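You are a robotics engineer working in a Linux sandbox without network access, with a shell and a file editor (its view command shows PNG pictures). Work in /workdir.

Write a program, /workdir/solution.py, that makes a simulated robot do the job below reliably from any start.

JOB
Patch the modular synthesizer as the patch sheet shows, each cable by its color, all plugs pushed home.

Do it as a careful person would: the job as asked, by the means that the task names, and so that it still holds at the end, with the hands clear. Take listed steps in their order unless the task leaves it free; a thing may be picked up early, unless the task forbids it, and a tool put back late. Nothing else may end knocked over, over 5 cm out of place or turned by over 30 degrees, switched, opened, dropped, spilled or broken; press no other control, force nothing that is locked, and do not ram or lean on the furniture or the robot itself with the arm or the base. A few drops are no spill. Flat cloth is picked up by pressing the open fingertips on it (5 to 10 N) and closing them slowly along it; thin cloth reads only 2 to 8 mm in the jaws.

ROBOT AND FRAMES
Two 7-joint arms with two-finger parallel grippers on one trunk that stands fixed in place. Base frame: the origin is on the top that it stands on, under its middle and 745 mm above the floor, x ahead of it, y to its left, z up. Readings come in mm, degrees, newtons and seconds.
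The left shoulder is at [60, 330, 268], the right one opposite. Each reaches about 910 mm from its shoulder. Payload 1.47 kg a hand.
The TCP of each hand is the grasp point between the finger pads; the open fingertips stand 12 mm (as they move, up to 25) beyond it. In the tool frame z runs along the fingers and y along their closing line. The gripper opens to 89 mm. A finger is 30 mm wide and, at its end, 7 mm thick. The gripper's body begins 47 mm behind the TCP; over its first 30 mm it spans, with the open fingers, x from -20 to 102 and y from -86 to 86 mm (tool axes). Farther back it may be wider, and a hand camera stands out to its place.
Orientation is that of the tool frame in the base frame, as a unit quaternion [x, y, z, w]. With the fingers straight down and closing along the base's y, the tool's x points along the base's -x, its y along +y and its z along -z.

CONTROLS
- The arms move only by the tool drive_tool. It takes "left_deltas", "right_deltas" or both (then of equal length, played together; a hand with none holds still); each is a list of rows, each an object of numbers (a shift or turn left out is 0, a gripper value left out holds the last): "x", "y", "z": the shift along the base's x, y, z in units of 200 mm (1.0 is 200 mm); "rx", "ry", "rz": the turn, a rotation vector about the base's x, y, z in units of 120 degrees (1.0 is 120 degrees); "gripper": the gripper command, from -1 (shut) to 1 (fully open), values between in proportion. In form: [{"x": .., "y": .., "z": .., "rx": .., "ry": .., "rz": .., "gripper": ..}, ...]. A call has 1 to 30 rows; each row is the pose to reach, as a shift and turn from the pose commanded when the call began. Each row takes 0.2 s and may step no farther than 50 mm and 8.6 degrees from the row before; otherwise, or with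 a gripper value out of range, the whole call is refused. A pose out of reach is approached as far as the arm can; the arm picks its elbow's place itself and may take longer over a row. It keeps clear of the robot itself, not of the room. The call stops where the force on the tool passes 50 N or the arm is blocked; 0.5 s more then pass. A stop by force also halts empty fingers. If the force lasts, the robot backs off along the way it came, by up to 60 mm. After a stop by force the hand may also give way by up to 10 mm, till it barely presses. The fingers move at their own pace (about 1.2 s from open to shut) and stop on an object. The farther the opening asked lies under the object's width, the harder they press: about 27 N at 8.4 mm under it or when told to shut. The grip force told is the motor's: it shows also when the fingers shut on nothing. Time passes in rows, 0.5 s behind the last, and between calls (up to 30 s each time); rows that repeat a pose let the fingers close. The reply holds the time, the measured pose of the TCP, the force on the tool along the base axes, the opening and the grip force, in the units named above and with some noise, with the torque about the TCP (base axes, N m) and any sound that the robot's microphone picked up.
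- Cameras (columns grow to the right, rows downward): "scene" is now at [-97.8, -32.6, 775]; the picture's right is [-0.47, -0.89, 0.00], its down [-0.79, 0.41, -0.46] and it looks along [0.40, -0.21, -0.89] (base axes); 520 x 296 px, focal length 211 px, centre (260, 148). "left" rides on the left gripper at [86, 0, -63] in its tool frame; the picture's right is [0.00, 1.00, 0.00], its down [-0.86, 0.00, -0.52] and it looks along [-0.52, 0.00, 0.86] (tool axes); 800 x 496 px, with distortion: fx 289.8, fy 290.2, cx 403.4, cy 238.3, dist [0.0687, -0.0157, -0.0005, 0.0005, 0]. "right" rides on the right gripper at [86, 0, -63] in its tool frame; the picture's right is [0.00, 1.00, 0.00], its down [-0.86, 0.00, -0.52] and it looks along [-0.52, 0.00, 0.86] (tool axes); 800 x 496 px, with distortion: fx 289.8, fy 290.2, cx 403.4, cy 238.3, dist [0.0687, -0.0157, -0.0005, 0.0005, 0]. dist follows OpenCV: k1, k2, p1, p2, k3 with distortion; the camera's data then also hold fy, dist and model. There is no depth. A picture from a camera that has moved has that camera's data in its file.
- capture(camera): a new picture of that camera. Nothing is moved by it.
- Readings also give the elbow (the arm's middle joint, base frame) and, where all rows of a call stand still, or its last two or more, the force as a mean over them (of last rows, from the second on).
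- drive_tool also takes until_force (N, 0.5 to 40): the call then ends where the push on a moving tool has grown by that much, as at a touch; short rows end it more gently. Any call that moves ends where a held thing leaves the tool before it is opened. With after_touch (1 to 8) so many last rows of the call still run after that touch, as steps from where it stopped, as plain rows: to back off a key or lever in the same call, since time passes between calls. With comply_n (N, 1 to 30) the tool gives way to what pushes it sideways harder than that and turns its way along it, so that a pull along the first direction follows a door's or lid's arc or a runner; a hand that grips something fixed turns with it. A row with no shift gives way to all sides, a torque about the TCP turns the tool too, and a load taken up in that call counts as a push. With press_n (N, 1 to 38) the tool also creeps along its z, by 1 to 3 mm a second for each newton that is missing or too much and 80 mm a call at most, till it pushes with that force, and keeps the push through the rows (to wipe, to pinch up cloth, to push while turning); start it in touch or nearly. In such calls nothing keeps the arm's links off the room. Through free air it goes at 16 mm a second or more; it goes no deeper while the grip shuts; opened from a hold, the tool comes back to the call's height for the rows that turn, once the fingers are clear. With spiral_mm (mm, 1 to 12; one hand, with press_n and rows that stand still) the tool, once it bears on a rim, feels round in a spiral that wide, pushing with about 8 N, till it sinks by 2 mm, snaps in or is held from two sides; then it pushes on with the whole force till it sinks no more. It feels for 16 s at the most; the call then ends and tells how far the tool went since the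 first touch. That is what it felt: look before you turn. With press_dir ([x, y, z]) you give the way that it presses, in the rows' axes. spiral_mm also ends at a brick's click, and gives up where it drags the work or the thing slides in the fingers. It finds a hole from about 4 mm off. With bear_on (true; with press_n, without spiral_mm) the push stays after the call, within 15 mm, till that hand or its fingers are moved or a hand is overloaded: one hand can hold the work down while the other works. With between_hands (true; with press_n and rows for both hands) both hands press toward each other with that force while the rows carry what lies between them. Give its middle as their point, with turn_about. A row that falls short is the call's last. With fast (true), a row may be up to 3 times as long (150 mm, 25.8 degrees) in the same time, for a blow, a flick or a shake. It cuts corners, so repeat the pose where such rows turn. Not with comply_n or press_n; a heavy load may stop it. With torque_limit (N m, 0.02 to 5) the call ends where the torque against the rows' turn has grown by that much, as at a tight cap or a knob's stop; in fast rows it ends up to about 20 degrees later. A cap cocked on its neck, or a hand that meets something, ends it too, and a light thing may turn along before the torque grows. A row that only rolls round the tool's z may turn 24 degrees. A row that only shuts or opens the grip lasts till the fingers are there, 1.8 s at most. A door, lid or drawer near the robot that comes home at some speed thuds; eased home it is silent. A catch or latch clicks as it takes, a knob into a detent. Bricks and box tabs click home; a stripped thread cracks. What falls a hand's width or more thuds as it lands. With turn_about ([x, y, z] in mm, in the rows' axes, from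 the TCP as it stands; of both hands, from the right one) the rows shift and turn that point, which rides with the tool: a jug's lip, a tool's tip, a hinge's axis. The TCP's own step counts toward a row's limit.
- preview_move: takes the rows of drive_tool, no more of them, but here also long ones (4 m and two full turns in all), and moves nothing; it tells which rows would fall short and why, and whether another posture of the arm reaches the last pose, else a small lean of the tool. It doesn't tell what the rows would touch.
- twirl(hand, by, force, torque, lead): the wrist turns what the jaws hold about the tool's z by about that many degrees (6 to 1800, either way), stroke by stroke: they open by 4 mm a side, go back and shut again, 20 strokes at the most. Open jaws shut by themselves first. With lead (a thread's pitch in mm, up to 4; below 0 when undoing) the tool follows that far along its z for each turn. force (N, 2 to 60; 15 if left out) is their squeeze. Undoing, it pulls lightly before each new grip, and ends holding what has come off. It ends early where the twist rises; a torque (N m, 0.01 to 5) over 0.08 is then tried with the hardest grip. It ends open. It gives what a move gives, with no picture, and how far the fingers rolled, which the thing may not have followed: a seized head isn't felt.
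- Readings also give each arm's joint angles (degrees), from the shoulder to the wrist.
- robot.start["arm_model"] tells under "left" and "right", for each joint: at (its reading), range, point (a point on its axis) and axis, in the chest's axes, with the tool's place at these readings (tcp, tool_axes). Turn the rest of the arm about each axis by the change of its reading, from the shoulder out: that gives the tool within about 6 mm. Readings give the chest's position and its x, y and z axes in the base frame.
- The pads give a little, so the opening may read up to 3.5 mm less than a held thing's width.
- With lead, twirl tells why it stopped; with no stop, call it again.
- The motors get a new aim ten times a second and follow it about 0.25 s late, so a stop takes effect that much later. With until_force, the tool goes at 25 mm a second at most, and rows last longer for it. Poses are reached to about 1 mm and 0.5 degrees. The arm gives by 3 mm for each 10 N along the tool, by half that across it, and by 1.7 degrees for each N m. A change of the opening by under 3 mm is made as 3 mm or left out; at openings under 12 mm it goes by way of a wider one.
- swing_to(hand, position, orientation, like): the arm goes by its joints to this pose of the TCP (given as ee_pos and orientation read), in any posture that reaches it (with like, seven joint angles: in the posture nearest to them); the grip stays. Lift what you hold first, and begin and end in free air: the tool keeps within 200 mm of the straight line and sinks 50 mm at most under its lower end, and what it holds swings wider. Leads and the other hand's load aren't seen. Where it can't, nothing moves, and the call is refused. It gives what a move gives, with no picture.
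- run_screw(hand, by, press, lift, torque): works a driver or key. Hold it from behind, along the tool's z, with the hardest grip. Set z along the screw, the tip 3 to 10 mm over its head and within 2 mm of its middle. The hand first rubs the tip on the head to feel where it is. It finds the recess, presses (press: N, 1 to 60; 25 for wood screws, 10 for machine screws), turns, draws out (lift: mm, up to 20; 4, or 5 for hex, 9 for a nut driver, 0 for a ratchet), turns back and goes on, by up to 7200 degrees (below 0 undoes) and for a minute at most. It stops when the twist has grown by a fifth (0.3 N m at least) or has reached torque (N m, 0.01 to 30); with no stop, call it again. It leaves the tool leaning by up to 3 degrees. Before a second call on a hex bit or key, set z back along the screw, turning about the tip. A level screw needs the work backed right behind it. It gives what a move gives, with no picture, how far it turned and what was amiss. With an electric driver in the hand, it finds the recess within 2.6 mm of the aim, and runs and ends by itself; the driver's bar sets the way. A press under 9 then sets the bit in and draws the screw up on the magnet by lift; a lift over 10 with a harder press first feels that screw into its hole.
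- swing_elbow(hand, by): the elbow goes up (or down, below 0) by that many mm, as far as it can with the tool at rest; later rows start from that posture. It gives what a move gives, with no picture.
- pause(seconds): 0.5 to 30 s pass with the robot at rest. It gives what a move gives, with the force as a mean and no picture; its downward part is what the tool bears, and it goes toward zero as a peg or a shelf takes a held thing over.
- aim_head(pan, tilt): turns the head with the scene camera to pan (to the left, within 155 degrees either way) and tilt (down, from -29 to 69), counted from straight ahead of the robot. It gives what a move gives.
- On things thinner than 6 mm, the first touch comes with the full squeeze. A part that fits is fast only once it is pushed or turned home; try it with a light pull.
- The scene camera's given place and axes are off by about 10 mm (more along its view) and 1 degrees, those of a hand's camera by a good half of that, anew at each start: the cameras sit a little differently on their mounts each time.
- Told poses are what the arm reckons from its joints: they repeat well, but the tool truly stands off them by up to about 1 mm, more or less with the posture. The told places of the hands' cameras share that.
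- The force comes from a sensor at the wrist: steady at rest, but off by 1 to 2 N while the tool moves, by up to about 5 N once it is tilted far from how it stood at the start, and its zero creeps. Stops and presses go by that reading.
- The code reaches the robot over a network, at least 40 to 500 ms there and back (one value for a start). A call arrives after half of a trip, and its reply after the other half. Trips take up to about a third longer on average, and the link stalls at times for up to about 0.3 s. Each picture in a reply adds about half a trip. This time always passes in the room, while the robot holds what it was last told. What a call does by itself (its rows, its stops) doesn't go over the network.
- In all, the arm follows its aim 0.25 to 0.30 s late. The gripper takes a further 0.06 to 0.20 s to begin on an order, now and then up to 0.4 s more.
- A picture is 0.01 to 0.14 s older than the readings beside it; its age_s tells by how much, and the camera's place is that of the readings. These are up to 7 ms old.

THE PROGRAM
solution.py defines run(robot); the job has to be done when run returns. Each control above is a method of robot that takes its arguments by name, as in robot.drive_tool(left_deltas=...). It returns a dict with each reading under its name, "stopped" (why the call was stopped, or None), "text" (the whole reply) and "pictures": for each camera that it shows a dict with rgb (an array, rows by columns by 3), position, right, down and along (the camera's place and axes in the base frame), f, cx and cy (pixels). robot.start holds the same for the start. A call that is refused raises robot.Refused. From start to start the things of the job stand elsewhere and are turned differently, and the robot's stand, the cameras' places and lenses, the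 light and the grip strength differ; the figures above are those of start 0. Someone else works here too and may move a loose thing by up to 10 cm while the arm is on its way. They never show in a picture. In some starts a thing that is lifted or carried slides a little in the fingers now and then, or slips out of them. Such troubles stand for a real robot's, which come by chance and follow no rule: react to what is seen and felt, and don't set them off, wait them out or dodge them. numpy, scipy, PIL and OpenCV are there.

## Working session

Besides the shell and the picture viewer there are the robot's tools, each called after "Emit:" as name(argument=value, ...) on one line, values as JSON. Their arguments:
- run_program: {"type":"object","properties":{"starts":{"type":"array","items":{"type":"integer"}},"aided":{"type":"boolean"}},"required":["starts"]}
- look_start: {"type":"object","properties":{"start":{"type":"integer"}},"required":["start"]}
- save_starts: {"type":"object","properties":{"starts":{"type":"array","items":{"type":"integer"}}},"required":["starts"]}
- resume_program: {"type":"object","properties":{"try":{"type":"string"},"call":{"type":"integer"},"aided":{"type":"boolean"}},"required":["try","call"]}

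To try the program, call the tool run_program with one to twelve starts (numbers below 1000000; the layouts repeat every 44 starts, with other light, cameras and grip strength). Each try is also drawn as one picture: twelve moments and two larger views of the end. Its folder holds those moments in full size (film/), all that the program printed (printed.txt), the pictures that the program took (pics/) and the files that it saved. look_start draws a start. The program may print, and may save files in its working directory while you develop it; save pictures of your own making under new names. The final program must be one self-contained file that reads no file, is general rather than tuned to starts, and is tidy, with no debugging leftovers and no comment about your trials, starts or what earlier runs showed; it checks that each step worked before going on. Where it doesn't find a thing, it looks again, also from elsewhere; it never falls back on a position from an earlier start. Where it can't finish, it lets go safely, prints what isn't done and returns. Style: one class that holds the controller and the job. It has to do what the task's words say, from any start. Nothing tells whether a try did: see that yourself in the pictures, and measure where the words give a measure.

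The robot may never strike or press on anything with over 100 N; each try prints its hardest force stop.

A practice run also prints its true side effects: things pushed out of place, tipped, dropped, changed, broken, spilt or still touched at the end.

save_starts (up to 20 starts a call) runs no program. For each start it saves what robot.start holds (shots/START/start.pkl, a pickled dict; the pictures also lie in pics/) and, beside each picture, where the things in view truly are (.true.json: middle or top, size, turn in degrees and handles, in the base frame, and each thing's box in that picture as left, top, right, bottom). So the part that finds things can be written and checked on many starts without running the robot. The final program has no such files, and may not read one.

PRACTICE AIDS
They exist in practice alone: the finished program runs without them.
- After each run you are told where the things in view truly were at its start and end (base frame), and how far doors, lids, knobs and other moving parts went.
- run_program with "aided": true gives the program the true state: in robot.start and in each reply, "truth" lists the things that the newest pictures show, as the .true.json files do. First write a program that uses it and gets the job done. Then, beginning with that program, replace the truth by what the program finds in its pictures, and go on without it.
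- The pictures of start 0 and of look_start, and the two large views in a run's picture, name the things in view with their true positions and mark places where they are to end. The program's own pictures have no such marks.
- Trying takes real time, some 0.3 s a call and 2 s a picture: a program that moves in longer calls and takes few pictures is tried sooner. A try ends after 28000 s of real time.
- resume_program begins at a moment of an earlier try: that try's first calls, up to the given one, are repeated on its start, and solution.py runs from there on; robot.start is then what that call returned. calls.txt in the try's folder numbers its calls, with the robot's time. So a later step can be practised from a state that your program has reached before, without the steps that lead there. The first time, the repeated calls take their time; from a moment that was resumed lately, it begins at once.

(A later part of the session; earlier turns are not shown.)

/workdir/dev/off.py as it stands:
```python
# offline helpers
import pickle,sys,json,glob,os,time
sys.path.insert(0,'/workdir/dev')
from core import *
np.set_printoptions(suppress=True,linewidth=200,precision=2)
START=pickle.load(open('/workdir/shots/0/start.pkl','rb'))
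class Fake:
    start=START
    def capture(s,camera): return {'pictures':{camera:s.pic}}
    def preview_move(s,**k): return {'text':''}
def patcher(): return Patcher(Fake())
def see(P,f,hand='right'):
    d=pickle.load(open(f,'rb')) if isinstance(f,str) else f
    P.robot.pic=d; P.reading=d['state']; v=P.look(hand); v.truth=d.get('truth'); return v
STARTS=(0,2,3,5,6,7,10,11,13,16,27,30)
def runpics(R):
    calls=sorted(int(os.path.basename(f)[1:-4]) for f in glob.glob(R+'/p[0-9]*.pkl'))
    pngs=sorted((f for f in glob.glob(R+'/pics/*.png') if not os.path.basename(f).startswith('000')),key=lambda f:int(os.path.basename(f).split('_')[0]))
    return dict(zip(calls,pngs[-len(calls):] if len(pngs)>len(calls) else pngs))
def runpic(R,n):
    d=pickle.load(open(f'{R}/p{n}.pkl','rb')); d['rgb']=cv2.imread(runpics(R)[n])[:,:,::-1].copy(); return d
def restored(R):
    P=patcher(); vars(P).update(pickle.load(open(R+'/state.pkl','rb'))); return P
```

```bash
cd /workdir && sed -n 900,1400p dev/core.py
```

```text
    def upright_pose(self, point, yaw):
        """The pose that holds the plug upright with its barrel's front at the point."""
        pose = make_pose(point, yaw, np.degrees(np.arctan2(self.held.axis[0], self.held.axis[2])))
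        pose[:3] -= tool_axes(pose) @ (self.held.front + [0, np.median(self.off_centre or 0), 0])
        return pose

    def clear_pose(self, jack, pose_at, lead=0.0):
        """Of the poses for working at the jack, given by their yaw, one clear of the other plugs.

        The hand comes in from its camera's side over the lead. After a balk it comes another way.
        """
        others = set(self.plugged) - {jack}
        clear = []
        for margin, yaw in product((5, 2, -2), self.panel.yaw + np.array([0, 15, -15, 30, -30, 45, -45])):
            pose = pose_at(yaw)
            if yaw not in clear and self.wound(pose) is not None and all(
                    self.is_clear(drawn_back(pose, way), margin, PANEL_Z + 1, others)
                    for way in {0, lead / 2, lead}):
                clear.append(yaw)
        return pose_at(clear[self.balks[jack] % len(clear)] if clear else self.panel.yaw)

    # ---- handling

    def take(self, plug, grasp):
        """Look at the plug from close by, lower the fingertips round it and shut them."""
        self.missed.append(plug.front)
        self.rests.pop(plug.colour, None)
        self.grip(PLUG_OPENING + 13)
        self.travel(raised(self.grasp_pose(plug, grasp), 35))
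        view = self.look()
        seen, reversal = (fit_plug([view], plug.colour, *ends, [6, 6, 0.03, 10, 0.1])
                          for ends in ((plug.front, plug.axis), reversed_ends(plug)))
        if seen.quality < max(0.6, reversal.quality):
            raise RuntimeError(f"the {plug.colour} plug isn't as it seemed")
        if self.grasp_pose(seen, grasp) is None and np.linalg.norm(seen.front - plug.front) < 2:
            seen = plug
        pose = self.grasp_pose(seen, grasp)
        if pose is None:
            raise RuntimeError(f"the {plug.colour} plug has moved out of reach")
        seen = swung(seen, grasp.skew)
        self.grip(PLUG_OPENING + abs(grasp.skew) / 3)
        self.move(raised(pose, 22), raised(pose, 11))
        if self.feel(raised(pose, -4), 3.0, stride=1.5):
            surplus = self.pose()[2] - pad_reach(pose[4]) - underside(seen)
            if self.pose()[2] - pose[2] > grasp.spare + 0.5:
                raise RuntimeError(f"something lies beside the {plug.colour} plug")
            if abs(surplus) < 2.5:
                seen.front[2] += surplus
            self.nudge(0.7 * UP)
        self.grip(0)
        self.note_held(plug.colour, seen.front, seen.axis)
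        self.move(raised(self.pose(), 30), stride=10)
        self.check_hold()
        self.missed.pop()

    def note_held(self, colour, front, axis):
        """Note the plug that the fingers have just shut on, in the tool frame."""
        pose = self.pose()
        front, axis = (np.array([front - pose[:3], axis]) @ tool_axes(pose)) * [1, 0, 1]
        self.held = SimpleNamespace(colour=colour, front=front, axis=unit(axis))
        self.check_hold()

    def check_hold(self):
        if not 8 < self.reading["right_opening"] < 11.5:
            raise RuntimeError(f"the {self.held.colour} plug isn't in the fingers")

    def see_held(self, views, after_miss):
        """Note how the views, of which the last is the hand's present one, show the plug to be held."""
        held, pose = self.held, self.pose()
        axes = tool_axes(pose)
        for _ in range(3):
            ahead, aside, lean = see_pin(views, pose[:3] + axes @ held.front, axes @ held.axis)
            held.front = held.front + ahead * held.axis
            if abs(ahead) < 2 and abs(lean or 0) < 4.5:
                break
            if abs(ahead) < 2:
                axis = turn(0, lean) @ held.axis
                held.front, held.axis = held.front + 19 * (axis - held.axis), axis
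        if after_miss and lean is None or not 0 < held.axis[0] < np.sin(np.radians(56)):
            raise RuntimeError(f"the {held.colour} plug may have turned in the fingers")
        self.off_centre.append(aside)

    def hang_point(self, pose):
        """Where the tip of the cable's other plug hangs while the hand has that pose."""
        axes = tool_axes(pose)
        leaving = -axes @ self.held.axis
        drop = CABLE + PIN + BARREL + BOOT - 10 - 0.32 * np.degrees(np.arcsin(leaving[2]))
        side = -np.sign(self.held.axis[0]) * turn(pose[3])[:, 0]
        return pose[:3] + axes @ boot_end(self.held) + 30 * side - drop * UP

    def lay_out(self, other_end, station):
        """Lift the cable till it hangs free and lay its other plug down at the station."""
        here = self.pose()
        top = make_pose([max(other_end[0], 230), other_end[1], HANG_Z], here[3], 0)
        self.move(make_pose([*here[:2], TRAVEL_Z], *here[3:5]), top, tolerance=40, until_force=7)
        self.check_hold()
        over, near, *poses = self.laying_poses(station, self.hang_point(make_pose([0, 0, 0], self.panel.yaw, 0)))
        self.move(over, stride=25, tolerance=40)
        self.unwind()
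        self.check_hold()
        self.note_laid(station)
        self.move(near, stride=12, tolerance=15)
        self.move(*poses, stride=14, tolerance=15)
        self.rests[self.held.colour] = poses[-1]
        self.check_hold()

    def note_laid(self, station):
        self.last_seen[self.held.colour] = in_plane(self.panel, self.lying(station).front).imag
        self.poor_stations.append(station.tip)

    def carry(self, jack, other_jack):
        """Bring the cable's second plug to its jack, leaving the slack away from the other jacks."""
        here = self.pose()
        ends = JACKS[[jack, other_jack]]
        between = 1j * ends.imag.mean()
        in_front = ends.real.min() < 0
        near = on_plane(self.panel, ends[1])[:2]
        pull = (near - here[:2]) * max(1 - 190 / np.linalg.norm(near - here[:2]), 0)
        x, y, _ = on_plane(self.panel, between + (0 if in_front else 80))
        turning = [max(x, self.shoulder[0] + 205), y, 250]
        self.move(make_pose([*here[:2], max(here[2], 125)], *here[3:5]),
                  make_pose([*(here[:2] + pull), TRAVEL_Z], *here[3:5]),
                  make_pose(turning, here[3], 0), until_force=7, tolerance=15)
        if in_front:
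            slack = ((between - 70, 215, 30), (1j * ends[0].imag - 70, 165, 30))
        else:
            slack = ((between + 130, 190, 10), (ends[0] + 85, 165, 18))
        self.move(make_pose(turning, self.panel.yaw, 0),
                  *(make_pose([*on_plane(self.panel, spot)[:2], z], self.panel.yaw, tilt) for spot, z, tilt in slack),
                  stride=20, tolerance=15)
        self.check_hold()

    def let_go(self):
        self.grip(PLUG_OPENING)
        self.held = None
        pose = self.pose()
        self.move(pose + [*(-25 * tool_axes(pose)[:, 2] + 30 * UP), 0, 0, 0], stride=15, tolerance=10)

    def put_down(self):
        """Lower the held plug till it or the fingers touch something, and let go of it."""
        for _ in range(4):
            pose = self.pose()
            if self.feel(raised(pose, max(-150, pad_reach(pose[4]) - pose[2])), 3.0, stride=5):
                self.nudge(UP)
                break
        self.let_go()

    def aim(self, view, jack):
        """Where the view shows the jack to be, going by its neighbours if it is covered."""
        frame = plane(on_plane(self.panel, JACKS[jack]), self.panel.yaw)
        marks = find_rings(view, frame, lattice(62, 112, 0.25)) + JACKS[jack]
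        offsets = [(abs(spot - JACKS[jack]), mark - spot) for spot in JACKS for mark in marks
                   if abs(mark - spot) < 6]
        if not offsets:
            return frame.origin
        weights = [1 / (distance + 8) ** 2 for distance, _ in offsets]
        return on_plane(frame, np.average([offset for _, offset in offsets], weights=weights))

    def cover(self, views, point):
        """The spots round the jack on which all views show a cable."""
        spots = lattice(14, 14, 1.0)
        points = on_plane(plane(point, self.panel.yaw), spots, 2.0)
        shown = np.fmin.reduce([sample(view, vividness(view), points) for view in views])
        return spots[(shown > 0.5) & (abs(spots) < 14)]

    def rake(self, jack, point, yaw, spots):
        """Sweep a cable that lies on the spots away from the jack with the pin, each time another way."""
        def pose_at(spot):
            return self.upright_pose(on_plane(frame, spot, PIN + 1), yaw)

        def has_room(spots):
            return ((self.ground(on_plane(frame, spots), 6, self.plugged) <= PANEL_Z).all()
                    and all(self.is_clear(pose_at(spot), 1, PANEL_Z + 1, self.plugged) for spot in spots))

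        frame = plane(point, self.panel.yaw)
        way = np.sqrt(-np.sum((spots - spots.mean()) ** 2) + 1e-6)
        way *= (np.sign((spots.mean() / way).real) or 1) / abs(way) * (-1) ** (self.rakes[jack] // 2)
        swerves = np.exp(1j * np.radians([0, 25, -25, 50, -50, 70, -70, 90, -90]) * (-1) ** self.rakes[jack])
        self.rakes[jack] += 1
        bend = 11 * way
        ends = [bend + length * way * swerve for length in (36, 24, 12) for swerve in swerves]
        end = next((end for end in ends if has_room(np.linspace(bend, end, 7)[1:])), 14 * way)
        start = pose_at(spots.mean() - 9 * way)
        self.move(raised(start, 15), raised(start, 5), stride=10)
        self.feel(raised(start, -4), 2.5, stride=1.5)
        lift = self.pose()[2] + 1.2 - start[2]
        self.nudge(1.2 * UP)
        if not self.feel(raised(pose_at(bend), lift), 3.0):
            self.feel(raised(pose_at(end), lift), 3.0)
        self.move(raised(self.pose(), 22), stride=10)

    def sight_jack(self, jack, after_miss):
        """Bring the held plug over the jack and clear that; give the pose that would seat the plug."""
        def over(point):
            return self.clear_pose(jack, lambda yaw: self.upright_pose(point + UNSEATED * UP, yaw))[3]

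        for sweep in range(5):
            point = on_plane(self.panel, JACKS[jack])
            yaw = over(point)
            aside = np.copysign(20, self.pose()[1] - point[1]) * turn(yaw)[:, 1]
            views = []
            for share, height, tilt in ((1, 55, 18), (0.5, 45, 12), (-0.4, 34, 24), (0, 24, 30)):
                pose = self.upright_pose(point + (PIN + height) * UP + share * aside, yaw)
                self.move(make_pose(pose[:3], yaw, tilt), stride=15, tolerance=8)
                views.append(self.look())
            self.check_hold()
            if self.track_panel(views[0]):
                self.move(raised(self.pose(), 40))
                continue
            self.see_held(views, after_miss)
            point = self.aim(views[-1], jack)
            spots = self.cover(views, point)
            if (abs(spots) < 5.5).sum() <= 6 or sweep == 4:
                return self.upright_pose(point, over(point))
            self.rake(jack, point, over(point), spots)
        raise RuntimeError("the synthesizer doesn't stay in place")

    def set_pin(self, jack, seated, offset):
        """Lower the pin that far off the jack and feel round for it; tell whether it is held there."""
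        def depth():
            self.note_snap(jack)
            return seated[2] + PIN - self.pose()[2]

        seated = drawn_back(seated, offset)
        self.move(raised(seated, PIN + 10), raised(seated, PIN + 4), stride=10)
        if not self.feel(raised(seated, -4), 5.0, stride=1.2):
            return False
        if -2.5 < depth() < 4.5:
            self.drive([{}] * 3, press_n=7, press_dir=[0, 0, -1], spiral_mm=3.5)
        if not 4.5 <= depth() < PIN + 4:
            return False
        aside = turn(seated[3])[:, 1]
        forces = []
        for shift in (2, -4, 2):
            self.nudge(shift * aside)
            forces.append(self.force() @ aside)
        return forces[1] - forces[0] > 4.3

    def plug_in(self, jack):
        """Set the held plug's pin into the jack, as far as it goes with a light push.

        The camera sees least well how far the tip is from it, so the search goes that way.
        """
        for misses, offset in enumerate((0, -3, 3, 0)):
            is_in = self.set_pin(jack, self.sight_jack(jack, misses > 0), offset)
            self.check_hold()
            if is_in:
                self.plugged[jack] = self.held.colour
                self.grip(PLUG_OPENING)
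                self.held = None
                return
            self.move(raised(self.pose(), 25), stride=10)
        self.balks[jack] += 1
        raise RuntimeError(f"the pin doesn't find {JACK_NAMES[jack]}")

    def note_snap(self, jack):
        if "snap" in str(self.reading.get("heard")):
            self.snapped.add(jack)

    def pinch(self, jack, height):
        """Shut the fingertips, at that height, on the plug in the jack; give their opening."""
        def pose_at(yaw):
            pose = make_pose(on_plane(self.panel, JACKS[jack], height), yaw, 28)
            pose[:3] -= PAD_END * tool_axes(pose)[:, 2]
            return pose

        lead = 0 if np.linalg.norm(pose_at(self.pose()[3])[:3] - self.pose()[:3]) < 45 else 22
        pose = self.clear_pose(jack, pose_at, lead)
        self.balks[jack] += 1
        if lead:
            self.grip(PLUG_OPENING + 5)
            self.travel(raised(drawn_back(pose, lead), 45))
            self.move(drawn_back(pose, lead), stride=10, until_force=6)
        self.move(pose, stride=6, until_force=6)
        self.balks[jack] -= 1
        self.grip(0)
        if self.reading["right_opening"] < 2:
            self.note_empty(jack)
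            raise RuntimeError(f"there is no plug in {JACK_NAMES[jack]}")
        return self.reading["right_opening"]

    def push_home(self, jack):
        """Shut the fingers on the plug's boot and push till it has snapped in and goes no farther.

        The arm gives way sideways under the push, which would jam the pin, so it is steered back.
        """
        boot = BARREL + 5 + (0 if jack in self.snapped else UNSEATED)
        unloaded = self.force()
        if self.pinch(jack, boot) > 8.6:
            self.grip(PLUG_OPENING)
            self.pinch(jack, boot + 5)
        self.vain_pushes[jack] += 1
        start, sliding, enough = self.pose(), 0.0, FIRM_PUSH
        middle = start[:2].copy()
        for _ in range(22):
            middle += 0.12 * (self.force() - unloaded)[:2]
            stopped = self.nudge([*(0.8 * (middle - self.pose()[:2])), -2.0])["stopped"]
            sliding = max(sliding, self.force()[2])
            if jack not in self.snapped:
                self.note_snap(jack)
                enough = min(sliding + 10, FIRM_PUSH) if jack in self.snapped else FIRM_PUSH
            if self.force()[2] > enough or stopped or self.pose()[2] < start[2] - 22:
                break
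        self.nudge(self.force()[2] * (0.25 * UP + 0.1 * turn(start[3])[:, 0]))
        self.let_go()
        if not self.is_seated(jack):
            raise RuntimeError(f"the plug in {JACK_NAMES[jack]} isn't home")
        self.home.add(jack)
        self.vain_pushes[jack] = 0

    def is_seated(self, jack):
        """See from the side whether the barrel is down on the panel; if it is hidden, go by ear.

        A cable may hide the barrel's foot, so a plug that snapped and was pushed again may seem higher.
        """
        point = on_plane(self.panel, JACKS[jack])
        allowed = 3.5 if jack in self.snapped and self.vain_pushes[jack] > 1 else 1.2
        gaps = []
        for aside in (0, 28, -28):
            self.move(make_pose(on_plane(self.panel, JACKS[jack] + 25 + 1j * aside, 95), self.panel.yaw, 35))
            plug = fit_plug([self.look()], self.plugged[jack], point + 2 * UP, -UP, [5, 2, 0.3, 1, 1],
                            upward=self.panel.axes[:, 0])
            if plug.quality > 0.75:
                gaps.append(plug.front[2] - point[2])
                if gaps[-1] < allowed:
                    return True
        if gaps and min(gaps) > 4:
            self.snapped.discard(jack)
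        return not gaps and jack in self.snapped

    def draw_out(self, jack):
        """Take the plug out of the jack again."""
        self.pinch(jack, 16)
        front = on_plane(self.panel, JACKS[jack], 0 if jack in self.snapped else UNSEATED)
        self.note_held(self.plugged[jack], front, -UP)
        self.move(raised(self.pose(), 30), stride=4, tolerance=8)
        self.check_hold()
        self.note_empty(jack)

    # ---- the job

    def find_station(self, colour, jacks):
        station = self.plan_station(self.overview(), colour, jacks)
        if station.tip is None:
            raise RuntimeError(f"there is no room for the {colour} cable")
        return station

    def first_end(self, colour):
        """Take either plug, lay the other one out, and set the first into its jack."""
        station = self.find_station(colour, self.patch[colour])
        for plugs in self.find_plugs(colour, 6):
            choice = self.choose(plugs, PATCHING_GRASPS) or self.choose(plugs, CARRYING_GRASPS)
            if choice:
                break
        else:
            raise RuntimeError(f"no {colour} plug can be taken")
        plug, grasp = choice
        self.take(plug, grasp)
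        self.lay_out(next((other.front for other in plugs if other is not plug), plug.front), station)
        if grasp in PATCHING_GRASPS:
            self.plug_in(station.jack)
            self.let_go()
        else:
            self.put_down()

    def second_end(self, colour, jack, first_jack):
        """Patch the cable's loose plug; if it lies badly, lay it out anew."""
        plugs = next(filter(None, self.find_plugs(colour, 2)), [])
        if first_jack not in self.plugged:
            return
        if choice := self.choose(plugs, PATCHING_GRASPS):
            self.take(*choice)
            self.poor_stations = []
            self.rests[colour] = self.pose()
            self.carry(jack, first_jack)
            self.plug_in(jack)
            self.push_home(jack)
        elif not self.move_aside(colour, plugs, first_jack):
            station = self.find_station(colour, self.patch[colour])
            self.draw_out(first_jack)
            self.lay_out(plugs[0].front if plugs else self.pose(), station)
            self.plug_in(station.jack)
            self.let_go()

    def move_aside(self, colour, plugs, jack):
        """Carry the loose plug of a cable that is in the jack to a station; tell whether it went."""
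        station = self.find_station(colour, [jack])
        goals = {grasp: self.grasp_pose(self.lying(station), grasp) for grasp in CARRYING_GRASPS}
        choice = self.choose(plugs, [grasp for grasp, goal in goals.items() if goal is not None])
        if choice:
            self.take(*choice)
            self.note_laid(station)
            self.travel(raised(goals[choice[1]], 25), until_force=7)
            self.put_down()
        return bool(choice)

    def advance(self, colour):
        """Take the next step with the cable."""
        first, second = sorted(self.patch[colour],
                               key=lambda jack: (jack not in self.plugged, jack not in self.home))
        if first not in self.plugged:
            self.first_end(colour)
        elif second not in self.plugged:
            self.second_end(colour, second, first)
        else:
            if self.vain_pushes[second] >= 2:
                self.vain_pushes[second] = 0
                self.draw_out(second)
                self.plug_in(second)
            self.push_home(second)

    def attempt(self, step, *arguments):
        """Take the step; if it goes wrong, say so and free the hand. Tell whether it went well."""
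        try:
            step(*arguments)
            return True
        except (RuntimeError, self.robot.Refused) as trouble:
            print(f"Setback: {trouble}.")
        for remedy in (self.release, self.rise):
            try:
                remedy()
            except (RuntimeError, self.robot.Refused) as trouble:
                print(f"Setback: {trouble}.")
        return False

    def release(self):
        """Lay a held plug down, if it can be done where that cable's loose end last had room."""
        held, self.held = self.held, None
        if held is not None and 3 < self.reading["right_opening"] < 11.5:
            if held.colour in self.rests:
                with suppress(RuntimeError):
                    self.travel(self.rests.pop(held.colour), until_force=7, tolerance=15)
            self.put_down()
        self.grip(PLUG_OPENING)

    def rise(self):
        pose = self.pose()
        self.move(make_pose([*pose[:2], max(pose[2], TRAVEL_Z)], *pose[3:5]), tolerance=50)

    def is_done(self, colour):
        return self.home.issuperset(self.patch[colour])

    def run(self):
        if not all(any(self.attempt(step) for _ in range(3)) for step in (self.read_sheet, self.calibrate)):
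            print("Not done: no cable is patched.")
            return
        # From the panel's middle outward, and a front jack before plugs stand behind it.
        order = sorted(self.patch, key=lambda colour: min(abs(jack.imag) + jack.real / 2
                                                          for jack in JACKS[self.patch[colour]]))
        for _ in range(2):
            for colour, _ in product(order, range(10)):
                if not self.is_done(colour):
                    self.attempt(self.advance, colour)
            self.attempt(self.overview)
            if all(map(self.is_done, order)):
                print("All cables are patched and pushed home.")
                return
        for colour in order:
            for jack in set(self.patch[colour]) - self.home:
                print(f"Not done: the {colour} cable isn't home in {JACK_NAMES[jack]}.")


def run(robot):
    Patcher(robot).run()
```

```bash
cd /workdir && cat dev/t22.py; echo ------; cat dev/log.py; echo -----; cat tmp/edlib.py; echo ----; cat dev/t4.py | head -60; ls; ls runs 2>/dev/null | tail -30
```

```text
from t4 import *
R='/workdir/runs/021_start16'; P,L=setup(R)
for n in (464,466,468,470,472,474,476,478,480):
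    v=see(P,runpic(R,n)); frame=plane(on_plane(P.panel,JACKS[0]),P.panel.yaw)
    b=frame.origin+np.arange(10,26,2)[None,:,None]*UP
    print(n,project(v,b)[0,[0,-1]].round().tolist(),sample(v,stain(v,'pink'),b)[0],find_rings(v,frame,lattice(14,14,0.5)), sample(v,cv2.cvtColor(balanced(v),cv2.COLOR_RGB2HSV),b)[0,3])
print(P.white, P.panel)
------


import pickle as _pk, traceback as _tb, time as _time
np.set_printoptions(suppress=True, linewidth=220, precision=1)
_LOG = open('log.txt', 'w')
def _log(*a): print(*a, file=_LOG, flush=True)
def _short(v):
    if isinstance(v, SimpleNamespace):
        return '{' + ' '.join(f'{k}={_short(x)}' for k, x in vars(v).items() if k in ('colour', 'front', 'axis', 'quality', 'views', 'change', 'origin', 'yaw', 'tip', 'way', 'floor', 'jack', 'cost')) + '}'
    if isinstance(v, np.ndarray): return str(np.round(v, 3).tolist()) if v.shape == (3,) and abs(np.linalg.norm(v) - 1) < 1e-3 else str(v)
    if isinstance(v, (list, tuple)): return '(' + ', '.join(map(_short, v)) + ')'
    if isinstance(v, complex): return f'{v:.1f}'
    if isinstance(v, float): return f'{v:.2f}'
    return str(v)
class _Robot:
    def __init__(s, r): s.r = r; s.Refused = r.Refused; s.start = r.start; s.n = 0; s.pics = 0; s.last = r.start; s.truth = None
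    def __getattr__(s, name):
        def call(**k):
            rep = getattr(s.r, name)(**k); s.n += 1
            if name == 'capture':
                s.pics += 1; s.truth = rep.get('truth')
                _log(f'   #{s.n} PIC {s.pics} {k["camera"]}')
                _pk.dump(dict({a: b for a, b in rep['pictures'][k['camera']].items() if a != 'rgb'}, truth=s.truth, state={a: b for a, b in s.last.items() if a not in ('pictures', 'arm_model', 'truth')}), open(f'p{s.n}.pkl', 'wb'))
            elif name == 'preview_move':
                if 'short' in rep['text']: _log(f'   #{s.n} preview', rep['text'][29:130])
            else:
                s.last = rep
                if rep['time_s'] > _TMAX: raise KeyboardInterrupt('time')
                h = 'left' if 'left_deltas' in k else 'right'
                e = Rotation.from_matrix(Rotation.from_quat(rep[h + '_orientation']).as_matrix() * [1, -1, -1]).as_euler('ZYX', degrees=True)
                _log(f'   #{s.n} t{rep["time_s"]:.0f} {h[0]}{len(k.get(h+"_deltas",[]))}', np.array(rep[h + '_ee_pos']), e, 'F', np.array(rep[h + '_contact_force']), 'o', rep[h + '_opening'], 'q', np.round(rep[h + '_joint angles']).astype(int).tolist(), {a: b for a, b in k.items() if 'deltas' not in a} or '', (rep['stopped'] or '').replace('stopped in row', 'STOP').replace('(right hand): ', '')[:110], rep.get('heard') or '')
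            return rep
        return call
def _traced(name):
    f = getattr(Patcher, name)
    def g(s, *a, **k):
        if name in _ENTER: _log('>', name, _short([x for x in a if not hasattr(x, 'rgb') and not (isinstance(x, list) and x and hasattr(x[0], 'rgb')) and not (isinstance(x, np.ndarray) and x.dtype == complex)]))
        if name == 'see_held': _Q[1] = []
        r = f(s, *a, **k)
        if name == 'track_panel':
            if r: _log('!! panel moved', _short(s.panel))
            return r
        if name != 'see_held' and (r is not None or name not in _ENTER): _log('<', name, '' if name == 'overview' else (len(r), int((abs(r) < 7).sum())) if name == 'cover' else _short(r))
        if name == 'calibrate': _log('  panel', _short(s.panel), 'mount', np.round(s.mount['right'], 2).tolist(), 'white', s.white['right'].round(2).tolist())
        if name == 'overview': _log('  seen', {c: int(y) for c, y in s.last_seen.items()})
        if name == 'take': _log('  held', _short(s.held))
        if name == 'see_held': _log('< see_held', _short(SimpleNamespace(colour=s.held.colour, front=s.pose()[:3] + tool_axes(s.pose()) @ s.held.front, axis=tool_axes(s.pose()) @ s.held.axis, quality=_Q[0])), 'raw lean ' + ','.join('%.0f' % x for x in _Q[1]) + ' y %.1f' % s.off_centre[-1])
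        if name in ('pick_out', 'see_held', 'is_seated') and s.robot.truth:
            c = a[1] if name == 'pick_out' else s.held.colour if s.held else s.plugged.get(a[0])
            _log('  truth', [(t['centre'], t['yaw'], t['tilt']) for t in s.robot.truth if t['name'] == f'{c} synth plug'])
        return r
    setattr(Patcher, name, g)
_ENTER = ('advance', 'set_pin', 'take', 'lay_out', 'carry', 'plug_in', 'release', 'push_home', 'rake', 'draw_out', 'put_down', 'take_cable', 'note_empty', 'move_aside')
for _n in _ENTER + ('calibrate', 'overview', 'pick_out', 'plan_station', 'see_held', 'aim', 'is_seated', 'cover', 'track_panel'):
    if hasattr(Patcher, _n): _traced(_n)
_fp = fit_plug
def fit_plug(views, colour, front, axis, sigma, **k):
    r = _fp(views, colour, front, axis, sigma, **k)
    if len(views) == 1 and sigma[-1] != 0.5: _log('  fit', _short(r))
    return r
_Q = [0, []]; _pl = see_pin
def see_pin(*a):
    r = _pl(*a); _Q[1].append(99 if r[2] is None else r[2]); _Q[0] = r[0]
    return r
def print(*a, _p=print, **k):
    _p(*a, **k)
    if 'file' not in k: _p('!!', *a, file=_LOG, flush=True)
    _N[0] += 'file' not in k and 'Setback' in str(a)
    if 'file' not in k and _N[0] > _MAX: raise KeyboardInterrupt('too many setbacks')
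_N = [0]; _MAX = 5; _TMAX = 1900
def run(robot):
    p = Patcher(_Robot(robot))
    try: p.run()
    except KeyboardInterrupt as e: _log('ABORT', e)
    except Exception:
        _log(_tb.format_exc()); raise
    finally:
        _pk.dump({k: v for k, v in vars(p).items() if k in ('mount', 'white', 'panel', 'sheet', 'patch', 'plugged')}, open('state.pkl', 'wb'))
-----
import re
s=open('/workdir/dev/core.py').read()
def rep(a,b,n=1):
    global s
    assert s.count(a)>=1,a
    s=s.replace(a,b,n)
def func(name,new,indent='    '):
    global s
    m=re.search(r'^%s(@staticmethod\n%s)?def %s\(.*?(?=^%s(def |# ----|@static)|^def |^class |\Z)'%(indent,indent,name,indent),s,re.S|re.M)
    assert m,name
    tail='\n\n' if indent else '\n\n\n'
    if indent and s[m.end():].startswith('def '): tail='\n\n\n'
    s=s[:m.start()]+(new.strip('\n')+tail if new else '')+s[m.end():]

----
from off import *
import re
def setup(R):
    L=open(R+'/log.txt').read(); P=patcher()
    m=re.search(r'panel \{origin=\[(.*?)\] yaw=(.*?)\} mount (\[.*?\]) white (\[.*?\])',L)
    P.panel=plane([float(x) for x in m[1].split()],float(m[2])); P.mount['right']=np.array(eval(m[3])); P.white['right']=np.array(eval(m[4]))
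    P.sheet=plane([560,-200,160]); P.patch={'red': [5, 6], 'yellow': [7, 10], 'green': [9, 14], 'blue': [2, 13], 'pink': [0, 8]}
    return P,L
def vec(s): return np.array([float(x) for x in s.replace(',',' ').split()])
def lays(R):
    P,L=setup(R)
    for m in re.finditer(r'> lay_out .*?tip=(\S+) way=(\S+) floor=(\S+) jack=(\d+).*?< pick_out \((.*?)\)\n',L,re.S):
        tip,way,floor,jack=complex(m[1]),complex(m[2]),float(m[3]),int(m[4])
        span=((JACKS[jack]-tip)/way).imag; side=np.sign(span); out=[]
        for p in re.finditer(r'colour=(\w+) front=\[(.*?)\] axis=\[(.*?)\]',m[5]):
            f,a=vec(p[2]),vec(p[3]); d=(in_plane(P.panel,f-13*a)-tip)/way
            out.append(f'{p[1]} along {d.real:.0f} aside {d.imag*side:.0f} twist {side*wrap(bearing(-a)-P.panel.yaw-np.angle(way,True)):.0f} z {f[2]-13*a[2]-5-floor:.1f}')
        print(R[-7:],tip,int(way.real),floor,jack,'span',span,out)
if __name__=='__main__':
  for r in (0,2,3,5): lays(f'/workdir/runs/015_start{r}')
  for r in (0,3,5):
    R=f'/workdir/runs/015_start{r}'; P,L=setup(R); M=runpics(R); bad=[]; low=[]
    for n in sorted(M):
        if n<225 or n>560: continue
        d=runpic(R,n); v=see(P,d); lay=P.sight_panel(v)
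        if lay and len(lay.found)>=4 and lay.score>=9:
            s=in_plane(P.panel,on_plane(lay.frame,lay.shift))
            if abs(s)>4: bad.append((n,int(s.real),int(s.imag),len(lay.found),round(lay.score)))
        if d['state']['right_opening']>80 and n>280:
            for j,c in ((2,'blue'),(13,'blue'),(5,'red'),(6,'red')):
                b=on_plane(P.panel,JACKS[j])+np.arange(10,26,2)[None,:,None]*UP
                sh=sample(v,stain(v,c),b).mean()
                if sh<0.5: low.append((n,j,round(float(sh),1)))
    print(r,'jumps',bad,'\n low',low)
dev
pics
runs
shots
solution.py
start0
tmp
012_start0
013_start0
014_start0
015_start0
015_start2
015_start3
015_start5
016_start0
016_start2
016_start3
016_start5
017_start12
017_start14
017_start8
017_start9
018_start1
018_start4
018_start6
018_start7
019_start7
020_start10
020_start11
020_start13
020_start15
021_start16
021_start17
021_start18
021_start19
021_start20
021_start21
```

```bash
cd /workdir/dev && python3 t22.py; cd ..; python3 dev/sum.py 021 | head -120
```

```text
464 [[515.0, 257.0], [521.0, 268.0]] [0. 0. 0. 0. 0. 0. 0. 0.] [] [260.33   0.3  257.34]
466 [[609.0, 201.0], [622.0, 210.0]] [0.16 0.12 0.   0.   0.03 0.12 0.1  0.  ] [] [271.24   0.33 233.57]
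468 [[706.0, 254.0], [725.0, 266.0]] [0.31 0.04 0.   0.   0.   0.   0.   0.  ] [] [268.57   0.33 246.01]
470 [[499.0, 208.0], [503.0, 214.0]] [0. 0. 0. 0. 0. 0. 0. 0.] [] [268.91   0.32 231.54]
472 [[229.0, 215.0], [221.0, 221.0]] [0.99 0.99 0.97 0.96 0.94 0.92 0.92 0.9 ] [] [303.91   0.42 171.66]
474 [[-35.0, 217.0], [-54.0, 224.0]] [nan nan nan nan nan nan nan nan] [] [nan nan nan]
476 [[353.0, 260.0], [350.0, 271.0]] [0.74 0.75 0.49 0.56 0.56 0.28 0.62 0.36] [] [278.31   0.34 215.08]
478 [[433.0, 290.0], [434.0, 301.0]] [0. 0. 0. 0. 0. 0. 0. 0.] [] [266.39   0.32 254.78]
480 [[525.0, 255.0], [532.0, 267.0]] [0. 0. 0. 0. 0. 0. 0. 0.] [] [262.16   0.31 249.98]
{'left': array([1., 1., 1.]), 'right': array([1.12, 1.02, 0.86])} namespace(origin=array([ 253.9, -334.8,   55.1]), axes=array([[ 1.  , -0.03,  0.  ],
       [ 0.03,  1.  ,  0.  ],
       [ 0.  ,  0.  ,  1.  ]]), yaw=1.58)
021_start16 t1300 B30 j2 B30 j13 R30 j5 R R30 j6 R Y30 j10 Y30 j7 L-1,0 R P30 j0 P30 [#492 the right hand didn't get there (stopped in row 11 (right hand): the force on the tool changed by as much as was asked; the commanded pose now lies on the row's line, as far along as the tool got).] P30 [#526 the right hand didn't get there (stopped in row 11 (right hand): the force on the tool changed by as much as was asked; the commanded pose now lies on the row's line, as far along as the tool got).] P30 [#560 the right hand didn't get there (stopped in row 11 (right hand): the force on the tool changed by as much as was asked; the commanded pose now lies on the row's line, as far along as the tool got).] <#563 thud> P30 [#593 the right hand didn't get there (stopped in row 11 (right hand): the force on the tool changed by as much as was asked; the commanded pose now lies on the row's line, as far along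 as the tool got).] <#596 thud> P40 <#623 thud> [#623 the right hand didn't get there (stopped in row 11 (right hand): the held thing left the tool; the commanded pose is now the measured one).] P30 <#649 thud> [#649 the right hand didn't get there (stopped in row 12 (right hand): the held thing left the tool; the commanded pose is now the measured one).] [#649 RT too many setbacks]
     snaps [23, 16, 16, 14, 16, 14] spirals [8, 6, 10, 14, 4, 5, 12]
021_start17 t1692 B30 j2 L6,-0 B30 j13 R30 j5 R30 j6 [#218 there is no plug in FILTER IN.] ASIDE#227 DRAW#239 j5 ASIDE#273 DRAW#285 j5 ASIDE#320 DRAW#332 j5 ASIDE#366 DRAW#378 j5 ASIDE#412 DRAW#424 j5 R30 j6 Y30 j10 L6,-1 Y30 j7 R P30 j0 L6,-0 P30 j8 [#778 the plug in CLOCK GATE isn't home.] G30 j14 R G48 j9
     snaps [22, 10, 11, 12, 14, 21, 16, 24, 22, 22] spirals [18, 6, 3, 17, 8, 3, 19, 14, 4, 5, 18]
021_start18 t1160 B30 j2 B30s j13 L-1,-0 R30 j5 R30 j6 Y30 j10 Y30 j7 P30 j0 P30 j8 G30 j14 G30-s j9 L1,2
     snaps [34, 16, 15, 18, 22, 10, 8, 31, 14, 15] spirals [6, 4, 4, 3, 11, 3]
021_start19 t1061 B30 j2 L1,0 B30 j13 L-1,-1 R30 j5 R30 j6 Y30 j10 Y30 j7 P30 j0 P30 j8 G30 j14 L3,2 G40-s j9
     snaps [11, 17, 19, 17, 15, 25, 12, 12, 20, 12] spirals [12, 12]
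021_start20 t1177 B30 j2 B30 j13 R30 j5 R R30 j6 [#270 the plug in OSCILLATOR RAMP isn't home.] Y30 j10 Y30 j7 R P30 j0 P30 j8 G30 j14 G40-s j9
     snaps [12, 14, 12, 20, 11, 15, 18, 24, 7, 17] spirals [17, 4, 5]
021_start21 t1102 B30 j2 B30 j13 R30 j5 R30 j6 R Y30 j10 Y30 j7 L7,-1 R P30 j0 L99 P30 j8 G30 j14 L7,-1 G40-s j9
     snaps [20, 16, 12, 11, 14, 20, 8, 27, 22, 16] spirals [17, 11, 17]
```

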